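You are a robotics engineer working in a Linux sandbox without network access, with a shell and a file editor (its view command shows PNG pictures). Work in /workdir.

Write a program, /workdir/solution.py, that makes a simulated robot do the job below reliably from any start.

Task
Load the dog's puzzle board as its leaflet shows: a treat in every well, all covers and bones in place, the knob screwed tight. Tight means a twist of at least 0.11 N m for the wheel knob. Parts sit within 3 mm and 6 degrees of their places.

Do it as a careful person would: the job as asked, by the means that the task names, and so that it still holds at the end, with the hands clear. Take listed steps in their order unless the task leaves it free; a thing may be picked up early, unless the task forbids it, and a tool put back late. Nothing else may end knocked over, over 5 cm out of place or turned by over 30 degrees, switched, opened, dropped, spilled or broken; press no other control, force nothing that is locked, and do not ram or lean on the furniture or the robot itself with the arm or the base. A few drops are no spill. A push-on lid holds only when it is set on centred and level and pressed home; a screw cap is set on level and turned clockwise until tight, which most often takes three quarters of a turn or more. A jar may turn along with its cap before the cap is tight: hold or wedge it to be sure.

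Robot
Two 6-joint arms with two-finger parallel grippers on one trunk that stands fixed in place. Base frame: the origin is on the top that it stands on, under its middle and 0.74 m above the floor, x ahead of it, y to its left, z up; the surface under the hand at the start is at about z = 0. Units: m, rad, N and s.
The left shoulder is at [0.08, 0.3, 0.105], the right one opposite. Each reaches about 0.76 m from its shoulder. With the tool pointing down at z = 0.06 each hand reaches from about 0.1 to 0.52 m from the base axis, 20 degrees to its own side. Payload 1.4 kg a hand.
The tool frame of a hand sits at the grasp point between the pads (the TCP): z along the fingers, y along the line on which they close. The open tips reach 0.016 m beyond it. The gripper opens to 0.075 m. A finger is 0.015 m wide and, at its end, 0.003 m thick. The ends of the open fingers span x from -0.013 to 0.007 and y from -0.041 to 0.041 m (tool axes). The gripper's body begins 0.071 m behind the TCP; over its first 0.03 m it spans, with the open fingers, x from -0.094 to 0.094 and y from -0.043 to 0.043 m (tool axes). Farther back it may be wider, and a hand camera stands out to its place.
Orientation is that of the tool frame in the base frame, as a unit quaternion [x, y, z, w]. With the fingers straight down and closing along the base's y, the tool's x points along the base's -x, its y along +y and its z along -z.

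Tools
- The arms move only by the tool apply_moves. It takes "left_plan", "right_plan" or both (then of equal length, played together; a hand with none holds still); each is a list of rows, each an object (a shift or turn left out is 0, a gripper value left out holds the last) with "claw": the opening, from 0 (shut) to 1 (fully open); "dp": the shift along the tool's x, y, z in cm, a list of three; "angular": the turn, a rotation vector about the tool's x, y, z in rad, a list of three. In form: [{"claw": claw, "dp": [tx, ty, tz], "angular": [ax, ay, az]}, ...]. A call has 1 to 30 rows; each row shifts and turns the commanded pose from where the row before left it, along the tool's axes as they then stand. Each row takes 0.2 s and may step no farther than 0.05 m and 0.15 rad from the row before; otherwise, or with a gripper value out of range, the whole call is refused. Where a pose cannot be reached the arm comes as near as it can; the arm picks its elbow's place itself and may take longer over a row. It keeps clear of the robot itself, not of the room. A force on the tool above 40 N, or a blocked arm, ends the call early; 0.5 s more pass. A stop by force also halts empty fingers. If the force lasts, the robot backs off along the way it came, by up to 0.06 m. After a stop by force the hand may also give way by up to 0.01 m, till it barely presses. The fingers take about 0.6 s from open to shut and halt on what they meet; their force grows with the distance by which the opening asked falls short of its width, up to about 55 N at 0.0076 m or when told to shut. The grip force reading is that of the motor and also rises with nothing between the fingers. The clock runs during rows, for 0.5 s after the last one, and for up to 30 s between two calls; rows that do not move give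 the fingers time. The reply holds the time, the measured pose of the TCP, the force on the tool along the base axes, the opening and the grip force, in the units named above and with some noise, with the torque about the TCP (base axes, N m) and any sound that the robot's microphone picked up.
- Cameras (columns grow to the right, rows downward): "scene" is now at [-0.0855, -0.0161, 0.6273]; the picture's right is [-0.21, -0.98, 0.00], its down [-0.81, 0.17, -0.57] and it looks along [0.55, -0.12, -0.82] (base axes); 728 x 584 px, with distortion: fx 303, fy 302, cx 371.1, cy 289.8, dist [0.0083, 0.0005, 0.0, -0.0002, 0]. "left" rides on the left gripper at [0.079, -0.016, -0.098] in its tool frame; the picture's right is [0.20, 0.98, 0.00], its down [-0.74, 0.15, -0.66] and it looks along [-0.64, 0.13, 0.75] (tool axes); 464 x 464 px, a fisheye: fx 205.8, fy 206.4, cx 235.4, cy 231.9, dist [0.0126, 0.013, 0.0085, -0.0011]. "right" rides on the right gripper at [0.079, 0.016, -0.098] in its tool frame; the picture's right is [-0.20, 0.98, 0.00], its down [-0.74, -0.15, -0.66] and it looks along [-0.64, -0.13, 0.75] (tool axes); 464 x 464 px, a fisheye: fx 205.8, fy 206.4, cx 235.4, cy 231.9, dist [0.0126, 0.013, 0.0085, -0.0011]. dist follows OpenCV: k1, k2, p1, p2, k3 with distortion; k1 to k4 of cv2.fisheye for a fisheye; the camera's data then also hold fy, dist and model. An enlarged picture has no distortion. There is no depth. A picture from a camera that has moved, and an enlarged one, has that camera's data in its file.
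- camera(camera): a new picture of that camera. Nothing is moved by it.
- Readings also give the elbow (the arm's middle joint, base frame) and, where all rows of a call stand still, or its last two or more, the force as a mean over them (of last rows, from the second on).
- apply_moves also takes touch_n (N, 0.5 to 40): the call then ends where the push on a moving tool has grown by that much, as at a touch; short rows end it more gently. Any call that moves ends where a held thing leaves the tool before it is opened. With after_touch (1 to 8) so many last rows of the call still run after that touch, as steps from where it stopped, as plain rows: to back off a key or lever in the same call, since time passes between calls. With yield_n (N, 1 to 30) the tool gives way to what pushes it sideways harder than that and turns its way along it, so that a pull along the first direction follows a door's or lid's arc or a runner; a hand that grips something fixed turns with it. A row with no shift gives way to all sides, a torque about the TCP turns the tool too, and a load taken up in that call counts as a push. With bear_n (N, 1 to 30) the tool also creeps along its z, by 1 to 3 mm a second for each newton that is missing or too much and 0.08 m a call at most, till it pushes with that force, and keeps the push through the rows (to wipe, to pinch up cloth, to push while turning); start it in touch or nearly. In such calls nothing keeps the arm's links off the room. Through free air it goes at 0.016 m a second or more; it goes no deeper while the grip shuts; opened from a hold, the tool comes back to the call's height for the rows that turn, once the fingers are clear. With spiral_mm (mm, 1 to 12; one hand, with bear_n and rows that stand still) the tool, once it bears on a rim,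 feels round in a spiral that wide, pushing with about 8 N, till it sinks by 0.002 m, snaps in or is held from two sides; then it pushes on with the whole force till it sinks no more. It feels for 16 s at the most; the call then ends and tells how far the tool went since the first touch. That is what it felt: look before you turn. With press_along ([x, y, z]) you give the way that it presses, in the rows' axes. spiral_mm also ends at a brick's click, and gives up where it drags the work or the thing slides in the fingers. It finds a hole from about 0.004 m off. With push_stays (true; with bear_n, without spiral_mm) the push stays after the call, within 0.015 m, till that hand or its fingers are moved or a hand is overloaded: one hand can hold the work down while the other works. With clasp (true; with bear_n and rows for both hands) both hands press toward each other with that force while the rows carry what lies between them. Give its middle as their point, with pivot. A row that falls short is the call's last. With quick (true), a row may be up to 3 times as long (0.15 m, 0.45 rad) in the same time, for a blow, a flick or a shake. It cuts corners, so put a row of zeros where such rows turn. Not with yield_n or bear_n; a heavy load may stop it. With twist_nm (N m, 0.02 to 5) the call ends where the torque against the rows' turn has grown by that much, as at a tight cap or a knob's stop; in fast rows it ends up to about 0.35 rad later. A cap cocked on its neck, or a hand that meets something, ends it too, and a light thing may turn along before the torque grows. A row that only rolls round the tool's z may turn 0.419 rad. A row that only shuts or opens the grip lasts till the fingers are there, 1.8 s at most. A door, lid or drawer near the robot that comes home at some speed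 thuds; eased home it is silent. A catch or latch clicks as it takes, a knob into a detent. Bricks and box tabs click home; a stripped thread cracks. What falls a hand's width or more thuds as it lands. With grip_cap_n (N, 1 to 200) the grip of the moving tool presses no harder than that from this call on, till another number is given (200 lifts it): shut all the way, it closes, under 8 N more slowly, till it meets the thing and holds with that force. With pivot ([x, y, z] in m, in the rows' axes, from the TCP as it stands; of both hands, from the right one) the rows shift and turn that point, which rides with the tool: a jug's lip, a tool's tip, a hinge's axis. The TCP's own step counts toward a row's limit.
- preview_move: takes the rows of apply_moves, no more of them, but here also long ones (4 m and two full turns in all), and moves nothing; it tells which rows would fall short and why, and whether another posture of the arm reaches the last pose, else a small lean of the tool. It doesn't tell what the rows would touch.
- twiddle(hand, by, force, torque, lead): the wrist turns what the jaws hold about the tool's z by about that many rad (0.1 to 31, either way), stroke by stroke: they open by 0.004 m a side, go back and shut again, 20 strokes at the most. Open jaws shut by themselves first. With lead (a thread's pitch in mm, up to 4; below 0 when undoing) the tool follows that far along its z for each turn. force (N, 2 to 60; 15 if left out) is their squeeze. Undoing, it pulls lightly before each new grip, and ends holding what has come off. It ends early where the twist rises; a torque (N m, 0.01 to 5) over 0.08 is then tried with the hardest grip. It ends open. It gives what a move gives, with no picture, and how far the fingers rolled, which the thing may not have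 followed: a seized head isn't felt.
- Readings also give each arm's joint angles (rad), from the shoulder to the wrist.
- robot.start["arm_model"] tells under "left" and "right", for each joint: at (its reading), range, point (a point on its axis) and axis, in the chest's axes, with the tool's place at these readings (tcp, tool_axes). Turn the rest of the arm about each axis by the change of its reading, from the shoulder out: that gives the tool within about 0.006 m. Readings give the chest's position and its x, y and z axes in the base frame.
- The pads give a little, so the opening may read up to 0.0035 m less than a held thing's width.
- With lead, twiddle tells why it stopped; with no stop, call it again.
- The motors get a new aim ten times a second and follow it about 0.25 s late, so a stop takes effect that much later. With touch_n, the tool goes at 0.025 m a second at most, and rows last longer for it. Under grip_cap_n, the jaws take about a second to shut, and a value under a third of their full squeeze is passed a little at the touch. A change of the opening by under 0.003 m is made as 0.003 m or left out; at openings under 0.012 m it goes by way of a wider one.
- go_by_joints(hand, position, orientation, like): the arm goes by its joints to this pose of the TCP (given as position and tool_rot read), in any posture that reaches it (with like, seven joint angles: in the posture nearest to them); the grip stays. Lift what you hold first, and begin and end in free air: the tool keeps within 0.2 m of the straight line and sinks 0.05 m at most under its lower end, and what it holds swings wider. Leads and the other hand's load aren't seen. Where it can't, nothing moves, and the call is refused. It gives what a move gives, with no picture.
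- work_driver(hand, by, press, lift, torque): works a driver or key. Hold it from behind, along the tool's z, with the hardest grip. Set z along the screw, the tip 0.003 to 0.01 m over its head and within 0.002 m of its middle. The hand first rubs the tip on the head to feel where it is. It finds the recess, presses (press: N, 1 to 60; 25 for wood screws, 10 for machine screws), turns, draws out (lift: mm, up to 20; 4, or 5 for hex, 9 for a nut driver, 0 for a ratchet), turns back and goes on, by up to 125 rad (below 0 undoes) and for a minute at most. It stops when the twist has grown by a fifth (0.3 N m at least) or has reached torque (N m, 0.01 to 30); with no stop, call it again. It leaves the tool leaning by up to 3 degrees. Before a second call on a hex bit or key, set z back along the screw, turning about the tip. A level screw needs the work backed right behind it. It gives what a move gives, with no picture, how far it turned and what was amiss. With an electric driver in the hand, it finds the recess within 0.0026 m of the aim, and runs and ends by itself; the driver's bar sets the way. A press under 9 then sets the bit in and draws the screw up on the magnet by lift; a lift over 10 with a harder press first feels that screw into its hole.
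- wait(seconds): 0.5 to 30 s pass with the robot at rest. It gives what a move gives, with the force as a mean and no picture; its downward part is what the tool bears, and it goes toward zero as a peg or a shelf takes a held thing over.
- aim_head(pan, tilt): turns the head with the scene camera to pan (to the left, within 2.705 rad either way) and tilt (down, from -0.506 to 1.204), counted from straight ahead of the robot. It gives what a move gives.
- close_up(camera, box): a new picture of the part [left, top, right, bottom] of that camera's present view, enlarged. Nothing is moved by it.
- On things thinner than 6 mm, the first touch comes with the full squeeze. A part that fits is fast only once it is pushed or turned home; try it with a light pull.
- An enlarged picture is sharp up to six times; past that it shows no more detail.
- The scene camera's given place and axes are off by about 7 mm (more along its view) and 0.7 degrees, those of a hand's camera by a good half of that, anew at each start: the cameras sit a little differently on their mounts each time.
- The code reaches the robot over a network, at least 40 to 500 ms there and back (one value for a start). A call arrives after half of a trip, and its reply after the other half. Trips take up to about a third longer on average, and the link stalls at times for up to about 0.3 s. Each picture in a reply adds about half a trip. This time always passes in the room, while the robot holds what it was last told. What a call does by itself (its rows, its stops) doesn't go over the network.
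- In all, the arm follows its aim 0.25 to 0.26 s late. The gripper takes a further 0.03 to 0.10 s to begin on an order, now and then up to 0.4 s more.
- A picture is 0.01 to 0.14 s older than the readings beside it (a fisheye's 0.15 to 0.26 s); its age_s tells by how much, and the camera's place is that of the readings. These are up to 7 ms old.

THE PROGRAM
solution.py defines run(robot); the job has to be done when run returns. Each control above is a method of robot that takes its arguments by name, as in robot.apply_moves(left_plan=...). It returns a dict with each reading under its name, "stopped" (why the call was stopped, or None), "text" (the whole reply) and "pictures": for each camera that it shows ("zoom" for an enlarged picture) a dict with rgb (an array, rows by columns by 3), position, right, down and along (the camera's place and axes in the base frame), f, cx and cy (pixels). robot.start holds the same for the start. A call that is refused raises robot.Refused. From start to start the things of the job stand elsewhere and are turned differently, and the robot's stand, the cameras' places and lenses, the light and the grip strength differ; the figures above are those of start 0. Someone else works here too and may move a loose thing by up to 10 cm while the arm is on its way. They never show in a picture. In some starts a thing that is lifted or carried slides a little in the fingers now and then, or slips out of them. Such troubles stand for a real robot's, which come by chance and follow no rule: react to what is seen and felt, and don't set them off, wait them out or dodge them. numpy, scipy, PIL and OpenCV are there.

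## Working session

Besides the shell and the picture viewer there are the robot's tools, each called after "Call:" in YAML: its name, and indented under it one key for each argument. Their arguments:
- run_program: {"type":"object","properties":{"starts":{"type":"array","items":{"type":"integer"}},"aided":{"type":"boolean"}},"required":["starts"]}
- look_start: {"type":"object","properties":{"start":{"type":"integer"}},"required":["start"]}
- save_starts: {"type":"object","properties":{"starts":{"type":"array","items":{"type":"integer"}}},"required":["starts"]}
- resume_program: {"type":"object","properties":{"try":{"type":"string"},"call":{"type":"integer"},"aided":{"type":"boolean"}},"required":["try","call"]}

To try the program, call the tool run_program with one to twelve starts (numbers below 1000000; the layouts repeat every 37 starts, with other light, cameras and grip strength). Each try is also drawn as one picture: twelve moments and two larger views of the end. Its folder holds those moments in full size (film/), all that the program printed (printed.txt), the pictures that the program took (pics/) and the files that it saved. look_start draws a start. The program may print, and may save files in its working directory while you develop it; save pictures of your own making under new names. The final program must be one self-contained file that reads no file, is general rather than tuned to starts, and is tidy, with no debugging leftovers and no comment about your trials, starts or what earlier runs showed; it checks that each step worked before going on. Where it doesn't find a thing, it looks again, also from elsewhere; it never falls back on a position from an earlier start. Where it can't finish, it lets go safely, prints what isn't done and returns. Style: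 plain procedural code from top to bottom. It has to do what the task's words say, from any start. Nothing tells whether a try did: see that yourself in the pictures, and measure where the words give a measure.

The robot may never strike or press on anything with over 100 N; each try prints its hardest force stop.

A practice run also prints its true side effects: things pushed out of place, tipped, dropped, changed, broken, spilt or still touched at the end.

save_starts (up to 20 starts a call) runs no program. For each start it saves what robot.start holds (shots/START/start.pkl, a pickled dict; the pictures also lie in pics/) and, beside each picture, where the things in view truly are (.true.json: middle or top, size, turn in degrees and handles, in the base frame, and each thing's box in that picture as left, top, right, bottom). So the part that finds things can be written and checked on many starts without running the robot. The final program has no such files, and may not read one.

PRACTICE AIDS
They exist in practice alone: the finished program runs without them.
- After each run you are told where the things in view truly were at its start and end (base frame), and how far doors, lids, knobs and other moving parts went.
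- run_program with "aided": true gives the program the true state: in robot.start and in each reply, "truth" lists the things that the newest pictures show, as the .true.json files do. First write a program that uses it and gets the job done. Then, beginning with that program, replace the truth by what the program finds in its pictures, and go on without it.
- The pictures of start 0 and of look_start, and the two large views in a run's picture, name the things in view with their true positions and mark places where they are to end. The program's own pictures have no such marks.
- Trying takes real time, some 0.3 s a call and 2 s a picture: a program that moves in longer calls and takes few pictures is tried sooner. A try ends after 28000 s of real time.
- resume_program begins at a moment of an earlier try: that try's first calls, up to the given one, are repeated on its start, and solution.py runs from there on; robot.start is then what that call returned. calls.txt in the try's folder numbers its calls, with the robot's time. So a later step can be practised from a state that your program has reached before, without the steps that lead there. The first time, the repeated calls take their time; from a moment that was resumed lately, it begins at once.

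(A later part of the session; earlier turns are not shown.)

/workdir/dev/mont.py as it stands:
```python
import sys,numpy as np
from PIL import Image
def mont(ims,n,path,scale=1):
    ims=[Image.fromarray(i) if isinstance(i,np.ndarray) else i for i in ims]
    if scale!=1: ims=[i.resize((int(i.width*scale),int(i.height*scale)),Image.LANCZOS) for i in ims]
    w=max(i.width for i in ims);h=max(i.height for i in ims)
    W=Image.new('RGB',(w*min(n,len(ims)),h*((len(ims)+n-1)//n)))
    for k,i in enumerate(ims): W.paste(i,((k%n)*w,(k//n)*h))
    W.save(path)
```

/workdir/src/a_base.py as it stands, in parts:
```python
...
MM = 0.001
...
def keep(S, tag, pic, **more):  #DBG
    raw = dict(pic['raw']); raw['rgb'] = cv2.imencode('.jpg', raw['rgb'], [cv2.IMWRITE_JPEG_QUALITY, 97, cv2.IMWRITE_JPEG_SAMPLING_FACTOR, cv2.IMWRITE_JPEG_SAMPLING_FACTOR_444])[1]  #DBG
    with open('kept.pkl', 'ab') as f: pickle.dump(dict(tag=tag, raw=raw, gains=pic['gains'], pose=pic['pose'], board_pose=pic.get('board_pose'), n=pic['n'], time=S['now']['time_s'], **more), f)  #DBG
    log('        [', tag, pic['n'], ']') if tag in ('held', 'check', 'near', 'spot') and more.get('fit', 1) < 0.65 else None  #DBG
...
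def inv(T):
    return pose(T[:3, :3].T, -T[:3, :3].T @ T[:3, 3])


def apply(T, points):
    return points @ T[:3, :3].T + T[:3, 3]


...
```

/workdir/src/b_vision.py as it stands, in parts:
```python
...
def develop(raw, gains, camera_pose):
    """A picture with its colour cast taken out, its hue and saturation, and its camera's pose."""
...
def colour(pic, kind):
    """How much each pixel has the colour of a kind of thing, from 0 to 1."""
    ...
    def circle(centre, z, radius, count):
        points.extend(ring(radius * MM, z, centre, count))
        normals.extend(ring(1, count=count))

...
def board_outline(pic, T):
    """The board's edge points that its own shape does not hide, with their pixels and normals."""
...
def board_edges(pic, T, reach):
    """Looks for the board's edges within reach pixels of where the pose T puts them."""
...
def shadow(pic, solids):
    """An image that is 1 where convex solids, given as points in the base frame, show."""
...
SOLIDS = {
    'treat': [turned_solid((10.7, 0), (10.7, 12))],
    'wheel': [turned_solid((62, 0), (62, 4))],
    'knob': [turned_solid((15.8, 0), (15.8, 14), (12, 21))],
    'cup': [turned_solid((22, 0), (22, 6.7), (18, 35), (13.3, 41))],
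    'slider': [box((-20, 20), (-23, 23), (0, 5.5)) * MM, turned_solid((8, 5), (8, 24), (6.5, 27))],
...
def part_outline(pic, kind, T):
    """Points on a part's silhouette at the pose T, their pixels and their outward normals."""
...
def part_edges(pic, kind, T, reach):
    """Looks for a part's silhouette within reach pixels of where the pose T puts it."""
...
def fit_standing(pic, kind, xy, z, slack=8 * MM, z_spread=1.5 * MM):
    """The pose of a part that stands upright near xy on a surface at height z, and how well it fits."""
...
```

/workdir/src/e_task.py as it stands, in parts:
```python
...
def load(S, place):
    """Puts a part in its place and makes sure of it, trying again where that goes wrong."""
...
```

Call:
run_program:
  starts: [0,1,4,7,8,12]
  aided: true

```text
start 0: the program ran to its end; ended at 312 s after 147 calls; force stops 0; side effects: none; picture: runs/007_start0/film.png
truly, at the start (base frame, m): puzzle board middle [0.36, -0.04, 0.033], turned -90.0 degrees; dog treat middle [0.381, 0.206, 0.01], turned -89.0 degrees; dog treat middle [0.428, 0.235, 0.01], turned -66.0 degrees; dog treat middle [0.427, 0.29, 0.01], turned -43.0 degrees; dog treat middle [0.379, 0.316, 0.01], turned -20.0 degrees; dog treat middle [0.332, 0.288, 0.01], turned 3.0 degrees; dog treat middle [0.333, 0.233, 0.01], turned 26.0 degrees; dog treat middle [0.38, 0.261, 0.01], turned 49.0 degrees; puzzle wheel middle [0.487, -0.388, 0.011], turned -97.0 degrees; hiding cup middle [0.445, -0.269, 0.021], turned 136.0 degrees; hiding cup middle [0.508, 0.014, 0.021], turned -22.0 degrees; puzzle slider middle [0.34, -0.298, 0.014], turned 112.0 degrees; locking bone middle [0.224, -0.284, 0.011], turned -40.0 degrees; puzzle slider middle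 [0.516, -0.09, 0.014], turned -35.0 degrees; locking bone middle [0.332, -0.423, 0.011], turned 83.0 degrees; wheel knob middle [0.127, -0.138, 0.011], turned -36.0 degrees
truly, at the end (base frame, m): puzzle board middle [0.278, -0.038, 0.033], turned -90.0 degrees; dog treat middle [0.381, 0.206, 0.01], turned -89.0 degrees; dog treat middle [0.428, 0.235, 0.01], turned -66.0 degrees; dog treat middle [0.427, 0.29, 0.01], turned -43.0 degrees; dog treat middle [0.379, 0.316, 0.01], turned -20.0 degrees; dog treat middle [0.332, 0.288, 0.01], turned 3.0 degrees; dog treat middle [0.333, 0.233, 0.01], turned 26.0 degrees; dog treat middle [0.38, 0.261, 0.01], turned 49.0 degrees; puzzle wheel middle [0.487, -0.388, 0.011], turned -97.0 degrees; hiding cup middle [0.445, -0.269, 0.021], turned 136.0 degrees; hiding cup middle [0.508, 0.014, 0.021], turned -22.0 degrees; puzzle slider middle [0.34, -0.298, 0.014], turned 112.0 degrees; locking bone middle [0.224, -0.284, 0.011], turned -40.0 degrees; puzzle slider middle [0.516, -0.09, 0.014], turned -35.0 degrees; locking bone middle [0.332, -0.423, 0.011], turned 83.0 degrees; wheel knob middle [0.127, -0.138, 0.011], turned -36.0 degrees

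start 1: the program ran to its end; ended at 141 s after 69 calls; force stops 0; side effects: none; picture: runs/007_start1/film.png
truly, at the start (base frame, m): puzzle board middle [0.322, -0.038, 0.033], turned -90.0 degrees; dog treat middle [0.307, 0.195, 0.01], turned -92.0 degrees; dog treat middle [0.355, 0.221, 0.01], turned -69.0 degrees; dog treat middle [0.357, 0.276, 0.01], turned -46.0 degrees; dog treat middle [0.31, 0.305, 0.01], turned -23.0 degrees; dog treat middle [0.262, 0.279, 0.01], turned 0.0 degrees; dog treat middle [0.26, 0.224, 0.01], turned 23.0 degrees; dog treat middle [0.308, 0.25, 0.01], turned 46.0 degrees; puzzle wheel middle [0.475, -0.416, 0.011], turned 99.0 degrees; hiding cup middle [0.458, 0.187, 0.021], turned 163.0 degrees; hiding cup middle [0.187, 0.082, 0.021], turned -124.0 degrees; puzzle slider middle [0.153, -0.044, 0.014], turned -144.0 degrees; locking bone middle [0.14, -0.181, 0.011], turned 108.0 degrees; puzzle slider middle [0.469, -0.014, 0.014], turned 45.0 degrees; locking bone middle [0.233, -0.28, 0.011], turned 129.0 degrees; wheel knob middle [0.478, -0.228, 0.011], turned -73.0 degrees
truly, at the end (base frame, m): puzzle board middle [0.322, -0.038, 0.033], turned -90.0 degrees; dog treat middle [0.307, 0.195, 0.01], turned -92.0 degrees; dog treat middle [0.355, 0.221, 0.01], turned -69.0 degrees; dog treat middle [0.357, 0.276, 0.01], turned -46.0 degrees; dog treat middle [0.31, 0.305, 0.01], turned -23.0 degrees; dog treat middle [0.262, 0.279, 0.01], turned 0.0 degrees; dog treat middle [0.26, 0.224, 0.01], turned 23.0 degrees; dog treat middle [0.308, 0.25, 0.01], turned 46.0 degrees; puzzle wheel middle [0.475, -0.416, 0.011], turned 99.0 degrees; hiding cup middle [0.458, 0.187, 0.021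], turned 163.0 degrees; hiding cup middle [0.187, 0.082, 0.021], turned -124.0 degrees; puzzle slider middle [0.153, -0.044, 0.014], turned -144.0 degrees; locking bone middle [0.14, -0.181, 0.011], turned 108.0 degrees; puzzle slider middle [0.469, -0.014, 0.014], turned 45.0 degrees; locking bone middle [0.233, -0.28, 0.011], turned 129.0 degrees; wheel knob middle [0.478, -0.228, 0.011], turned -73.0 degrees

start 4: the program ran to its end; ended at 309 s after 138 calls; force stops 0; side effects: none; picture: runs/007_start4/film.png
truly, at the start (base frame, m): puzzle board middle [0.362, 0.274, 0.033], turned -92.0 degrees; dog treat middle [0.377, 0.533, 0.01], turned -73.0 degrees; dog treat middle [0.415, 0.573, 0.01], turned -50.0 degrees; dog treat middle [0.399, 0.625, 0.01], turned -27.0 degrees; dog treat middle [0.346, 0.638, 0.01], turned -4.0 degrees; dog treat middle [0.308, 0.598, 0.01], turned 19.0 degrees; dog treat middle [0.324, 0.546, 0.01], turned 42.0 degrees; dog treat middle [0.362, 0.585, 0.01], turned 65.0 degrees; puzzle wheel middle [0.379, -0.004, 0.011], turned 106.0 degrees; hiding cup middle [0.508, 0.417, 0.021], turned -105.0 degrees; hiding cup middle [0.523, 0.192, 0.021], turned 167.0 degrees; puzzle slider middle [0.17, 0.199, 0.014], turned 65.0 degrees; locking bone middle [0.206, -0.065, 0.011], turned -80.0 degrees; puzzle slider middle [0.121, -0.084, 0.014], turned 135.0 degrees; locking bone middle [0.123, 0.093, 0.011], turned 176.0 degrees; wheel knob middle [0.487, 0.116, 0.011], turned 80.0 degrees
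truly, at the end (base frame, m): puzzle board middle [0.305, 0.26, 0.033], turned -86.0 degrees; dog treat middle [0.377, 0.533, 0.01], turned -73.0 degrees; dog treat middle [0.415, 0.573, 0.01], turned -50.0 degrees; dog treat middle [0.399, 0.625, 0.01], turned -27.0 degrees; dog treat middle [0.346, 0.638, 0.01], turned -4.0 degrees; dog treat middle [0.308, 0.598, 0.01], turned 19.0 degrees; dog treat middle [0.324, 0.546, 0.01], turned 42.0 degrees; dog treat middle [0.362, 0.585, 0.01], turned 65.0 degrees; puzzle wheel middle [0.379, -0.004, 0.011], turned 106.0 degrees; hiding cup middle [0.508, 0.417, 0.021], turned -105.0 degrees; hiding cup middle [0.523, 0.192, 0.021], turned 167.0 degrees; puzzle slider middle [0.17, 0.199, 0.014], turned 65.0 degrees; locking bone middle [0.206, -0.065, 0.011], turned -80.0 degrees; puzzle slider middle [0.121, -0.084, 0.014], turned 135.0 degrees; locking bone middle [0.123, 0.093, 0.011], turned 176.0 degrees; wheel knob middle [0.487, 0.116, 0.011], turned 80.0 degrees

start 7: the program ran to its end; ended at 133 s after 69 calls; force stops 0; side effects: none; picture: runs/007_start7/film.png
truly, at the start (base frame, m): puzzle board middle [0.36, -0.09, 0.033], turned -90.0 degrees; dog treat middle [0.374, 0.16, 0.01], turned -93.0 degrees; dog treat middle [0.423, 0.184, 0.01], turned -70.0 degrees; dog treat middle [0.426, 0.239, 0.01], turned -47.0 degrees; dog treat middle [0.38, 0.269, 0.01], turned -24.0 degrees; dog treat middle [0.331, 0.245, 0.01], turned -1.0 degrees; dog treat middle [0.328, 0.19, 0.01], turned 22.0 degrees; dog treat middle [0.377, 0.214, 0.01], turned 45.0 degrees; puzzle wheel middle [0.617, -0.444, 0.011], turned 33.0 degrees; hiding cup middle [0.5, -0.093, 0.021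], turned -175.0 degrees; hiding cup middle [0.191, -0.021, 0.021], turned 45.0 degrees; puzzle slider middle [0.453, -0.389, 0.014], turned -18.0 degrees; locking bone middle [0.333, -0.561, 0.011], turned 144.0 degrees; puzzle slider middle [0.19, -0.327, 0.014], turned 77.0 degrees; locking bone middle [0.16, -0.254, 0.011], turned -16.0 degrees; wheel knob middle [0.478, -0.218, 0.011], turned 1.0 degrees
truly, at the end (base frame, m): puzzle board middle [0.36, -0.09, 0.033], turned -90.0 degrees; dog treat middle [0.374, 0.16, 0.01], turned -93.0 degrees; dog treat middle [0.423, 0.184, 0.01], turned -70.0 degrees; dog treat middle [0.426, 0.239, 0.01], turned -47.0 degrees; dog treat middle [0.38, 0.269, 0.01], turned -24.0 degrees; dog treat middle [0.331, 0.245, 0.01], turned -1.0 degrees; dog treat middle [0.328, 0.19, 0.01], turned 22.0 degrees; dog treat middle [0.377, 0.214, 0.01], turned 45.0 degrees; puzzle wheel middle [0.617, -0.444, 0.011], turned 33.0 degrees; hiding cup middle [0.5, -0.093, 0.021], turned -175.0 degrees; hiding cup middle [0.191, -0.021, 0.021], turned 45.0 degrees; puzzle slider middle [0.453, -0.389, 0.014], turned -18.0 degrees; locking bone middle [0.333, -0.561, 0.011], turned 144.0 degrees; puzzle slider middle [0.19, -0.327, 0.014], turned 77.0 degrees; locking bone middle [0.16, -0.254, 0.011], turned -16.0 degrees; wheel knob middle [0.478, -0.218, 0.011], turned 1.0 degrees
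solution.py:374: RuntimeWarning: divide by zero encountered in divide
  wood &= (ratios[:, 0] - ratios[:, 1]) / (1.001 - ratios[:, 1]) < 0.53

start 8: the program ran to its end; ended at 141 s after 69 calls; force stops 0; side effects: none; picture: runs/007_start8/film.png
truly, at the start (base frame, m): puzzle board middle [0.31, -0.033, 0.033], turned -86.0 degrees; dog treat middle [0.332, 0.214, 0.01], turned -89.0 degrees; dog treat middle [0.379, 0.242, 0.01], turned -66.0 degrees; dog treat middle [0.378, 0.297, 0.01], turned -43.0 degrees; dog treat middle [0.33, 0.324, 0.01], turned -20.0 degrees; dog treat middle [0.283, 0.296, 0.01], turned 3.0 degrees; dog treat middle [0.284, 0.241, 0.01], turned 26.0 degrees; dog treat middle [0.331, 0.269, 0.01], turned 49.0 degrees; puzzle wheel middle [0.486, -0.29, 0.011], turned -177.0 degrees; hiding cup middle [0.467, 0.05, 0.021], turned 118.0 degrees; hiding cup middle [0.449, -0.044, 0.021], turned 85.0 degrees; puzzle slider middle [0.361, -0.373, 0.014], turned -85.0 degrees; locking bone middle [0.349, -0.302, 0.011], turned -140.0 degrees; puzzle slider middle [0.291, -0.488, 0.014], turned -124.0 degrees; locking bone middle [0.244, -0.362, 0.011], turned 56.0 degrees; wheel knob middle [0.528, -0.044, 0.011], turned 83.0 degrees
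truly, at the end (base frame, m): puzzle board middle [0.31, -0.033, 0.033], turned -86.0 degrees; dog treat middle [0.332, 0.214, 0.01], turned -89.0 degrees; dog treat middle [0.379, 0.242, 0.01], turned -66.0 degrees; dog treat middle [0.378, 0.297, 0.01], turned -43.0 degrees; dog treat middle [0.33, 0.324, 0.01], turned -20.0 degrees; dog treat middle [0.283, 0.296, 0.01], turned 3.0 degrees; dog treat middle [0.284, 0.241, 0.01], turned 26.0 degrees; dog treat middle [0.331, 0.269, 0.01], turned 49.0 degrees; puzzle wheel middle [0.486, -0.29, 0.011], turned -177.0 degrees; hiding cup middle [0.467, 0.05, 0.021], turned 118.0 degrees; hiding cup middle [0.449, -0.044, 0.021], turned 85.0 degrees; puzzle slider middle [0.361, -0.373, 0.014], turned -85.0 degrees; locking bone middle [0.349, -0.302, 0.011], turned -140.0 degrees; puzzle slider middle [0.291, -0.488, 0.014], turned -124.0 degrees; locking bone middle [0.244, -0.362, 0.011], turned 56.0 degrees; wheel knob middle [0.528, -0.044, 0.011], turned 83.0 degrees

start 12: the program ran to its end; ended at 148 s after 71 calls; force stops 0; side effects: none; picture: runs/007_start12/film.png
truly, at the start (base frame, m): puzzle board middle [0.33, 0.062, 0.033], turned -91.0 degrees; dog treat middle [0.375, 0.34, 0.01], turned -119.0 degrees; dog treat middle [0.43, 0.341, 0.01], turned -96.0 degrees; dog treat middle [0.457, 0.389, 0.01], turned -73.0 degrees; dog treat middle [0.429, 0.436, 0.01], turned -50.0 degrees; dog treat middle [0.374, 0.435, 0.01], turned -27.0 degrees; dog treat middle [0.347, 0.387, 0.01], turned -4.0 degrees; dog treat middle [0.402, 0.388, 0.01], turned 19.0 degrees; puzzle wheel middle [0.511, -0.293, 0.011], turned 109.0 degrees; hiding cup middle [0.52, 0.205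, 0.021], turned 23.0 degrees; hiding cup middle [0.518, 0.02, 0.021], turned -150.0 degrees; puzzle slider middle [0.171, -0.007, 0.014], turned 135.0 degrees; locking bone middle [0.207, -0.209, 0.011], turned 56.0 degrees; puzzle slider middle [0.294, -0.336, 0.014], turned 92.0 degrees; locking bone middle [0.33, -0.251, 0.011], turned -121.0 degrees; wheel knob middle [0.544, -0.13, 0.011], turned -13.0 degrees
truly, at the end (base frame, m): puzzle board middle [0.33, 0.062, 0.033], turned -91.0 degrees; dog treat middle [0.375, 0.34, 0.01], turned -119.0 degrees; dog treat middle [0.43, 0.341, 0.01], turned -96.0 degrees; dog treat middle [0.457, 0.389, 0.01], turned -73.0 degrees; dog treat middle [0.429, 0.436, 0.01], turned -50.0 degrees; dog treat middle [0.374, 0.435, 0.01], turned -27.0 degrees; dog treat middle [0.347, 0.387, 0.01], turned -4.0 degrees; dog treat middle [0.402, 0.388, 0.01], turned 19.0 degrees; puzzle wheel middle [0.511, -0.293, 0.011], turned 109.0 degrees; hiding cup middle [0.52, 0.205, 0.021], turned 23.0 degrees; hiding cup middle [0.518, 0.02, 0.021], turned -150.0 degrees; puzzle slider middle [0.171, -0.007, 0.014], turned 135.0 degrees; locking bone middle [0.207, -0.209, 0.011], turned 56.0 degrees; puzzle slider middle [0.294, -0.336, 0.014], turned 92.0 degrees; locking bone middle [0.33, -0.251, 0.011], turned -121.0 degrees; wheel knob middle [0.544, -0.13, 0.011], turned -13.0 degrees
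solution.py:374: RuntimeWarning: divide by zero encountered in divide
  wood &= (ratios[:, 0] - ratios[:, 1]) / (1.001 - ratios[:, 1]) < 0.53
```

```bash
cd /workdir; grep -v -e 'spot' -e 'miss' runs/007_start0/log.txt | grep -v travel | cut -c1-170; for s in 1 4 7 8 12; do echo $s; grep -A3 -e calibrated runs/007_start$s/log.txt; grep -e viewp -e 'from head' runs/007_start$s/log.txt; done; grep -e miss -e travel runs/007_start1/log.txt | head -24
```

```text
{'scene': array([1.        , 0.98647115, 0.98280476]), 'right': array([1.        , 0.99639522, 0.97998336]), 'left': array([1.        , 1.03829559, 1.07481468])}
  board from head 0.99
  board from head 0.99
  viewpoints left 337 [0.89 0.44]
   view left [-0.93  0.38  1.35  1.14 -0.29 -0.69] fit 0.28 [ -3.18  -2.75 -13.05   4.84  -3.07  -3.83]
   view left [-0.54  0.04  1.77  1.15  0.41  1.69] fit 0.17 [-13.39 -22.66   0.57   3.38  -4.65  -1.21]
   view left [-0.74  0.46  1.3   1.35  0.46 -1.29] fit 0.39 [  0.54 -54.29 -22.88   1.59  10.     1.62]
   view left [-1.06 -0.33  2.06  1.14 -0.24  1.82] fit 0.28 [ 10.93 -15.26 -13.58  -2.62  -0.09   1.27]
   view left [-1.24  0.51  1.08  1.37  0.15  0.21] fit 0.27 [ -4.17  20.07 -18.01   0.53  -8.5  -11.11]
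   view left [-0.88 -0.04  1.89  1.06  0.05 -1.9 ] fit 0.27 [-35.41  10.76 -16.84   3.98   8.6   -4.66]
   view left [-0.62 -0.02  1.79  0.92  0.05  0.35] fit 0.82 [-64.89 -21.62 -51.17  -1.72   1.41  -1.79]
   view left [-1.08  0.6   1.13  1.24 -0.33  1.33] fit 0.9 [-0.33 14.13 13.38 -0.33 -0.28 -0.21]
   view left [-0.33  0.49  1.12  1.33  0.26  0.55] fit 0.86 [ 1.21 -2.11 -0.44 -0.26 -0.07  0.27]
   view left [-0.64  0.57  1.05  1.3   0.07 -0.97] fit 0.95 [-2.43 -2.47 -0.76 -0.01 -0.34 -0.02]
   view left [-0.99  0.5   1.07  1.41  0.41  1.36] fit 0.91 [-0.55  1.88  1.8  -0.09 -0.18  0.09]
   view left [-0.41  0.04  1.73  1.38  0.24 -0.69] fit 0.91 [-0.4  -0.09  0.55 -0.18  0.02 -0.1 ]
   view left [-1.06 -0.04  1.74  1.26  0.19  1.11] fit 0.86 [-0.48  0.99  0.    0.04 -0.03  0.27]
   view left [-0.69  0.57  1.08  1.06 -0.07  0.4 ] fit 0.84 [ 0.98 -0.37 -0.33  0.06  0.14 -0.04]
  viewpoints right 389 [0.9  0.62]
   view right [ 0.65  0.4   1.35  1.32 -0.19  0.54] fit 0.97 [-9.62 11.33  1.43  0.76 -1.07 -2.7 ]
   view right [ 1.71 -0.47  2.17  1.28  0.36 -1.67] fit 0.95 [-10.36  -7.42  -3.16  -0.59  -0.14  -0.23]
   view right [ 1.14 -0.09  1.91  1.16  0.43  1.63] fit 0.9 [ 1.17  0.07  1.66 -0.19 -0.39  0.1 ]
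   view right [ 0.1  -0.48  2.25  1.41 -0.39  1.87] fit 0.98 [-0.    0.08  1.18 -0.04  0.19  0.38]
   view right [ 0.93  0.43  1.23  1.35  0.2  -1.37] fit 0.98 [ 0.92  0.54 -0.09  0.17 -0.23 -0.33]
   view right [ 0.75 -0.14  1.93  1.27 -0.31 -1.47] fit 0.92 [ 1.67 -1.32 -0.04 -0.13 -0.35 -0.13]
   view right [ 1.26 -0.27  2.02  1.13  0.22 -0.11] fit 0.92 [ 0.45 -1.41 -0.21 -0.14  0.04 -0.28]
   view right [0.96 0.47 1.22 1.34 0.13 1.56] fit 0.83 [ 0.15 -0.35  0.15 -0.08 -0.09 -0.03]
   view right [ 0.41 -0.28  2.03  1.23  0.06  0.81] fit 0.97 [-0.01  0.62  0.34  0.15 -0.09  0.08]
   view right [ 0.79 -0.42  2.04  1.39  0.09 -1.75] fit 0.93 [-0.85  0.44  0.82  0.1   0.28 -0.12]
  board from head 0.99
  board from head 0.99
  survey board vs [-6.0, 5.3, 0.0, 0.3] tray [385. 270.] 90.0
  survey found {'treat': 7, 'wheel': 1, 'knob': 1, 'cup': 2, 'slider': 2, 'bone': 2}
  viewpoints left 355 [0.89 0.47]
   view left [-1.12  0.22  1.56  1.15 -0.33 -0.88] fit 0.95 [-12.06   3.01  -2.29  -0.67  -0.12  -3.19]
   view left [-0.78  0.15  1.58  1.36  0.43  1.85] fit 0.91 [ 0.11 -1.97 -0.71 -0.14 -0.13 -0.73]
   view left [-0.76  0.21  1.67  1.29  0.44 -1.89] fit 0.94 [ 1.56 -1.35  0.26 -0.04 -0.37 -0.2 ]
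   view left [-1.43 -0.48  2.16  1.21 -0.23  1.79] fit 0.93 [-0.43 -0.51 -0.76 -0.1   0.03  0.09]
   view left [-1.33  0.78  0.82  1.29 -0.4   1.72] fit 0.96 [-1.22 -0.88 -1.63  0.05  0.37 -0.16]
   view left [-0.88  0.67  0.89  1.34  0.18 -0.03] fit 0.92 [-0.12  1.25  0.56  0.29 -0.17 -0.19]
   view left [-0.56 -0.09  1.88  0.94  0.07  0.06] fit 0.9 [ 0.74 -0.14  0.14  0.31  0.25 -0.03]
   view left [-1.24  0.23  1.52  1.27  0.03  1.16] fit 0.9 [-0.64  1.27  1.16  0.15  0.01  0.18]
   view left [-1.1   0.62  0.86  1.39 -0.21  0.14] fit 0.92 [ 0.75  0.57  0.93  0.17  0.   -0.09]
   view left [-0.88 -0.13  1.82  1.37  0.04 -1.04] fit 0.93 [-0.73 -0.39  0.82 -0.12  0.04 -0.21]
  viewpoints right 388 [0.9  0.62]
   view right [ 0.65  0.39  1.37  1.31 -0.19  0.54] fit 0.97 [-6.71 11.17  2.66  0.73 -0.76 -3.07]
   view right [ 1.72 -0.48  2.17  1.29  0.36 -1.65] fit 0.96 [-9.71 -9.14 -3.52 -0.58 -0.07 -0.14]
   view right [ 1.14 -0.11  1.92  1.16  0.43  1.63] fit 0.9 [ 0.71  0.57  1.56 -0.11 -0.44 -0.02]
   view right [ 0.36 -0.68  2.41  1.19 -0.4   1.58] fit 0.95 [ 0.43  0.13  1.46 -0.27 -0.14  0.17]
   view right [ 0.93  0.42  1.25  1.35  0.2  -1.38] fit 0.97 [ 0.07  0.11 -0.59  0.11 -0.33 -0.17]
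   view right [ 0.74 -0.16  1.94  1.27 -0.31 -1.48] fit 0.92 [ 0.48 -0.9  -0.54 -0.07 -0.2  -0.13]
   view right [ 1.26 -0.29  2.03  1.13  0.22 -0.1 ] fit 0.91 [ 0.27 -1.07 -0.01 -0.17  0.01 -0.23]
   view right [0.95 0.45 1.24 1.34 0.13 1.56] fit 0.8 [ 0.79  0.4   1.12  0.06 -0.23  0.01]
   view right [ 0.4  -0.29  2.03  1.24  0.06  0.8 ] fit 0.97 [-0.06  0.99  0.56  0.2  -0.03  0.11]
   view right [ 0.78 -0.44  2.05  1.39  0.09 -1.76] fit 0.91 [-0.94  0.8   0.45  0.2   0.14 -0.18]
  board from head 0.99
  calibrated [1.08 0.49 0.75 0.71 0.83 0.94 0.91 1.23 1.07 1.03 0.98 1.08 0.6  0.8  0.59 0.67 1.   0.89 0.78 1.13] vs [-0.2, 8.5, 0.0, 1.9]
    left [1.49 0.5  0.97 0.72 0.21 1.52] [ 0.23  3.07 -0.91]
    right [ 1.56 -0.04  0.55 -2.95 -0.96  2.21] [3.89 1.82 0.73]
time 221.45 24.93
1
  calibrated [0.61 0.52 0.42 0.48 0.96 1.   0.58 0.52 1.17 0.6  0.59 0.68 0.93 0.84 0.85 0.94 0.33 0.22 1.22 0.66] vs [-3.9, 1.6, 0.0, 0.4]
    left [ 0.2   0.35  0.04  0.65 -0.09  2.61] [ 1.38  0.64 -2.21]
    right [ 0.48  0.63 -0.11  0.5   0.32 -3.05] [ 3.07 -6.23 -5.13]
time 99.93 11.28
  board from head 0.98
  board from head 0.98
  viewpoints left 333 [0.9  0.46]
  viewpoints right 384 [0.9  0.62]
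  board from head 0.98
4
  calibrated [0.81 0.4  0.62 0.49 1.09 0.92 0.63 1.02 0.4  0.6  1.15 0.99 0.79 0.71 0.59 0.77 0.75 0.45 0.33 1.18] vs [-9.1, 3.4, 0.0, 0.5]
    left [ 0.02  0.58  0.65  1.15 -0.35  3.06] [ 0.09 -2.7   6.63]
    right [-0.35  1.24  0.31  0.81 -2.62 -2.01] [-0.81  3.01 -5.86]
time 227.42 22.1
  board from head 0.98
  board from head 0.98
  viewpoints left 527 [0.94 0.51]
  viewpoints right 93 [0.79 0.48]
  board from head 0.99
  board from head 0.98
  viewpoints left 515 [0.91 0.51]
  viewpoints right 92 [0.79 0.48]
  board from head 0.98
7
  calibrated [0.73 0.82 1.15 0.78 1.67 1.34 0.8  0.77 0.63 0.9  1.34 0.78 1.51 0.95 0.58 1.02 0.72 0.86 0.97 1.16] vs [-10.0, 3.6, 0.0, 1.1]
    left [ 0.97  0.38  0.34  2.89 -0.71 -2.04] [1.7  1.05 4.29]
    right [ 1.77 -0.06  0.25  0.84  1.68 -1.12] [  1.45   0.27 -10.63]
time 96.39 12.09
  board from head 0.98
  board from head 0.98
  viewpoints left 278 [0.89 0.37]
  viewpoints right 445 [0.9  0.58]
  board from head 0.98
8
  calibrated [0.79 0.69 0.72 0.54 0.68 0.72 0.82 0.73 0.85 1.15 0.89 1.11 0.94 1.27 0.59 0.75 0.65 0.86 0.59 0.68] vs [0.6, 5.8, 0.0, 2.4]
    left [ 2.32  0.5   0.31  2.44  1.05 -1.31] [-0.84 -2.03  1.16]
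    right [ 3.16 -0.1   0.07 -2.99  2.51 -3.37] [-3.73  5.31  1.98]
time 100.71 12.77
  board from head 0.98
  board from head 0.98
  viewpoints left 357 [0.9  0.48]
  viewpoints right 389 [0.91 0.63]
  board from head 0.98
12
  calibrated [0.31 0.62 0.78 0.94 0.76 0.69 0.66 0.74 0.84 1.09 0.5  0.95 0.77 1.15 0.66 0.81 0.28 0.69 1.15 0.84] vs [0.3, 2.4, 0.0, 0.7]
    left [-0.34  0.09 -0.09  0.45 -2.49 -2.04] [-2.7   0.34  0.58]
    right [ 0.64 -0.21  0.48 -2.28 -0.   -1.13] [-2.07 -1.79  1.5 ]
time 106.61 11.27
  board from head 1.0
  board from head 1.0
  viewpoints left 401 [0.9  0.57]
  viewpoints right 306 [0.88 0.56]
  board from head 1.0
    travel left risk 0.0 height 0.06 in 0.0
      miss [1.28 0.94 3.39] [ 0.26 -0.42 -0.16  0.09  0.08  0.12]
    travel left risk 0.0 height 0.06 in 0.0
      miss [-0.49 -0.12 -1.13] [-0.32  0.36 -0.23  0.3  -0.45 -0.17]
    travel left risk 0.0 height 0.06 in 0.0
      miss [-0.05  1.3   1.46] [ 0.19 -0.67  0.65 -0.48  0.08  0.22]
    travel left risk 0.0 height 0.06 in 0.0
      miss [-0.22 -0.89 -0.27] [ 0.33  0.81 -0.86  0.74  0.75 -0.09]
    travel left risk 0.0 height 0.06 in 0.0
      miss [-0.77 -0.4   1.1 ] [-0.43 -0.42  0.25 -0.34 -0.72 -0.08]
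    travel left risk 0.0 height 0.06 in 0.0
      miss [0.32 0.47 0.03] [ 0.25  0.07 -0.33  0.25  0.59 -0.38]
    travel left risk 0.0 height 0.06 in 0.0
      miss [ 1.26  0.9  -1.06] [-0.04  0.01  0.19 -0.16 -0.57  0.47]
    travel left risk 0.0 height 0.06 in 0.0
      miss [ 0.17 -2.28 -0.55] [-0.04  0.74 -0.9   0.51  0.44 -0.19]
    travel left risk 0.0 height 0.06 in 0.0
      miss [ 0.16 -0.57  3.04] [-0.14 -0.13 -0.44  0.25 -0.19  0.15]
    travel left risk 0.0 height 0.06 in 0.0
      miss [ 1.76  1.44 -1.75] [ 0.29  0.24  0.11 -0.11 -0.15  0.46]
    travel right risk 0.0 height 0.06 in 0.0
      miss [-0.41 -3.25  2.2 ] [-0.31 -0.94  0.7  -0.24  0.06 -0.41]
    travel right risk 0.0 height 0.06 in 0.0
      miss [ 1.28  1.09 -1.03] [ 0.55  0.41 -0.21 -0.28  0.37  0.36]
```

```bash
cd /workdir; cat > dev/lib.py <<'E'
import sys,glob; sys.path.insert(0,'/workdir/dev')
exec(''.join(open(f).read() for f in sorted(glob.glob('/workdir/src/[a-z]_*.py'))))
from mont import mont
np.set_printoptions(linewidth=220,suppress=True,precision=2)
def log(*w): pass
def keep(*a,**k): pass
def kept(run,*tags):
    out=[]
    with open(f'/workdir/runs/{run}/kept.pkl','rb') as f:
        while True:
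            try: d=pickle.load(f)
            except EOFError: return out
            if not tags or d['tag'] in tags: d['run']=run; out.append(d)
def pic_of(d):
    raw=dict(d['raw']); raw['rgb']=cv2.imdecode(raw['rgb'],1); p=develop(raw,d['gains'],d['pose'])
    if d.get('board_pose') is not None: p['board_pose']=d['board_pose']
    return p
def dots(im,uv,c):
    for u in uv: cv2.circle(im,tuple(int(round(x)) for x in u),0,c,1)
def draw(pic,kind,P,reach=3,text=''):
    im=np.clip(pic['rgb'],0,255).astype(np.uint8).copy(); T=inv(pic['pose'])@P
    _,uv,n=part_outline(pic,kind,T); pts,seen,n,w=part_edges(pic,kind,T,reach)
    dots(im,uv,(0,255,255)); dots(im,seen,(255,255,0)); cv2.putText(im,text,(5,20),0,.6,(255,255,255),2)
    return im
def drawb(pic,T,text=''):
    im=np.clip(pic['rgb'],0,255).astype(np.uint8).copy()
    if T is not None: dots(im,board_outline(pic,T)[1],(0,255,255)); dots(im,board_edges(pic,T,2)[1],(255,0,0))
    cv2.putText(im,text,(5,20),0,.6,(255,255,255),2); return im
E
cat > dev/hz.py <<'E'
exec(open('/workdir/dev/lib.py').read())
ims=[]; res={}
for s in (0,1,4,7,8,12):
    for d in kept(f'007_start{s}','truezoom'):
        pic=pic_of(d); k=d['kind']; T,fit=fit_standing(pic,k,d['T'][:2,3],d['T'][2,3],14*MM); res.setdefault(k,[]).append(round(fit,2))
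        if k=='cup' or fit<.6:
            ims.append(cv2.resize(np.vstack([draw(pic,k,T,text=f'{s} {fit:.2f}'),np.uint8(np.dstack([colour(pic,k)*255]*3))]),(300,480)))
            if k=='cup':
                m=shadow(pic,[apply(T,SOLIDS[k][0])]); i=cv2.erode(m,np.ones((15,15)))>0; o=(cv2.dilate(m,np.ones((60,60)))>0)&(m==0)
                print(s,*[(n,np.percentile(pic[n][i],[3,50,97]).round(2).tolist(),np.percentile(pic[n][o],[3,50,97]).round(2).tolist()) for n in('hue','sat')])
for k in res: print(k,res[k])
mont(ims[:18],6,'/tmp/a.png',1)
E
rm -f /tmp/a.png; python dev/hz.py
```

```text
0 ('hue', [0.32, 0.37, 0.46], [0.32, 0.36, 0.42]) ('sat', [0.79, 0.9, 0.94], [0.58, 0.61, 0.64])
0 ('hue', [0.32, 0.37, 0.45], [0.31, 0.35, 0.41]) ('sat', [0.79, 0.89, 0.94], [0.18, 0.63, 0.67])
1 ('hue', [0.32, 0.37, 0.42], [0.31, 0.36, 0.4]) ('sat', [0.74, 0.87, 0.91], [0.57, 0.62, 0.68])
1 ('hue', [0.32, 0.39, 0.43], [0.31, 0.35, 0.38]) ('sat', [0.74, 0.85, 0.92], [0.59, 0.63, 0.66])
4 ('hue', [0.34, 0.38, 0.44], [0.31, 0.36, 0.4]) ('sat', [0.76, 0.89, 0.93], [0.6, 0.63, 0.67])
4 ('hue', [0.33, 0.38, 0.46], [0.31, 0.37, 0.46]) ('sat', [0.78, 0.89, 0.93], [0.19, 0.63, 0.66])
7 ('hue', [0.31, 0.37, 0.46], [0.31, 0.37, 0.59]) ('sat', [0.79, 0.89, 0.94], [0.43, 0.62, 0.66])
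7 ('hue', [0.32, 0.4, 0.45], [0.3, 0.35, 0.4]) ('sat', [0.78, 0.86, 0.92], [0.57, 0.59, 0.62])
8 ('hue', [0.32, 0.37, 0.41], [0.31, 0.34, 0.39]) ('sat', [0.78, 0.9, 0.94], [0.59, 0.63, 0.69])
8 ('hue', [0.31, 0.36, 0.42], [0.29, 0.35, 0.58]) ('sat', [0.76, 0.89, 0.94], [0.4, 0.61, 0.7])
12 ('hue', [0.34, 0.38, 0.43], [0.32, 0.36, 0.43]) ('sat', [0.77, 0.89, 0.91], [0.14, 0.62, 0.65])
12 ('hue', [0.33, 0.38, 0.44], [0.32, 0.35, 0.4]) ('sat', [0.78, 0.89, 0.92], [0.28, 0.61, 0.64])
treat [0.66, 0.61, 0.63, 0.64, 0.67, 0.71, 0.63, 0.69, 0.75, 0.76, 0.74, 0.75]
wheel [0.8, 0.89, 0.82, 0.84, 0.86, 0.86]
knob [0.96, 0.86, 0.94, 0.93, 0.84, 0.84]
cup [0.85, 0.81, 0.97, 0.99, 0.89, 0.91, 0.95, 0.99, 0.99, 0.85, 0.99, 0.98]
slider [0.88, 0.96, 0.95, 0.84, 0.94, 0.93, 0.88, 0.6, 0.55, 0.93, 0.82, 0.65]
bone [0.92, 1.0, 0.97, 0.94, 0.97, 0.99, 0.92, 0.96, 1.0, 1.0, 0.99, 0.99]
```

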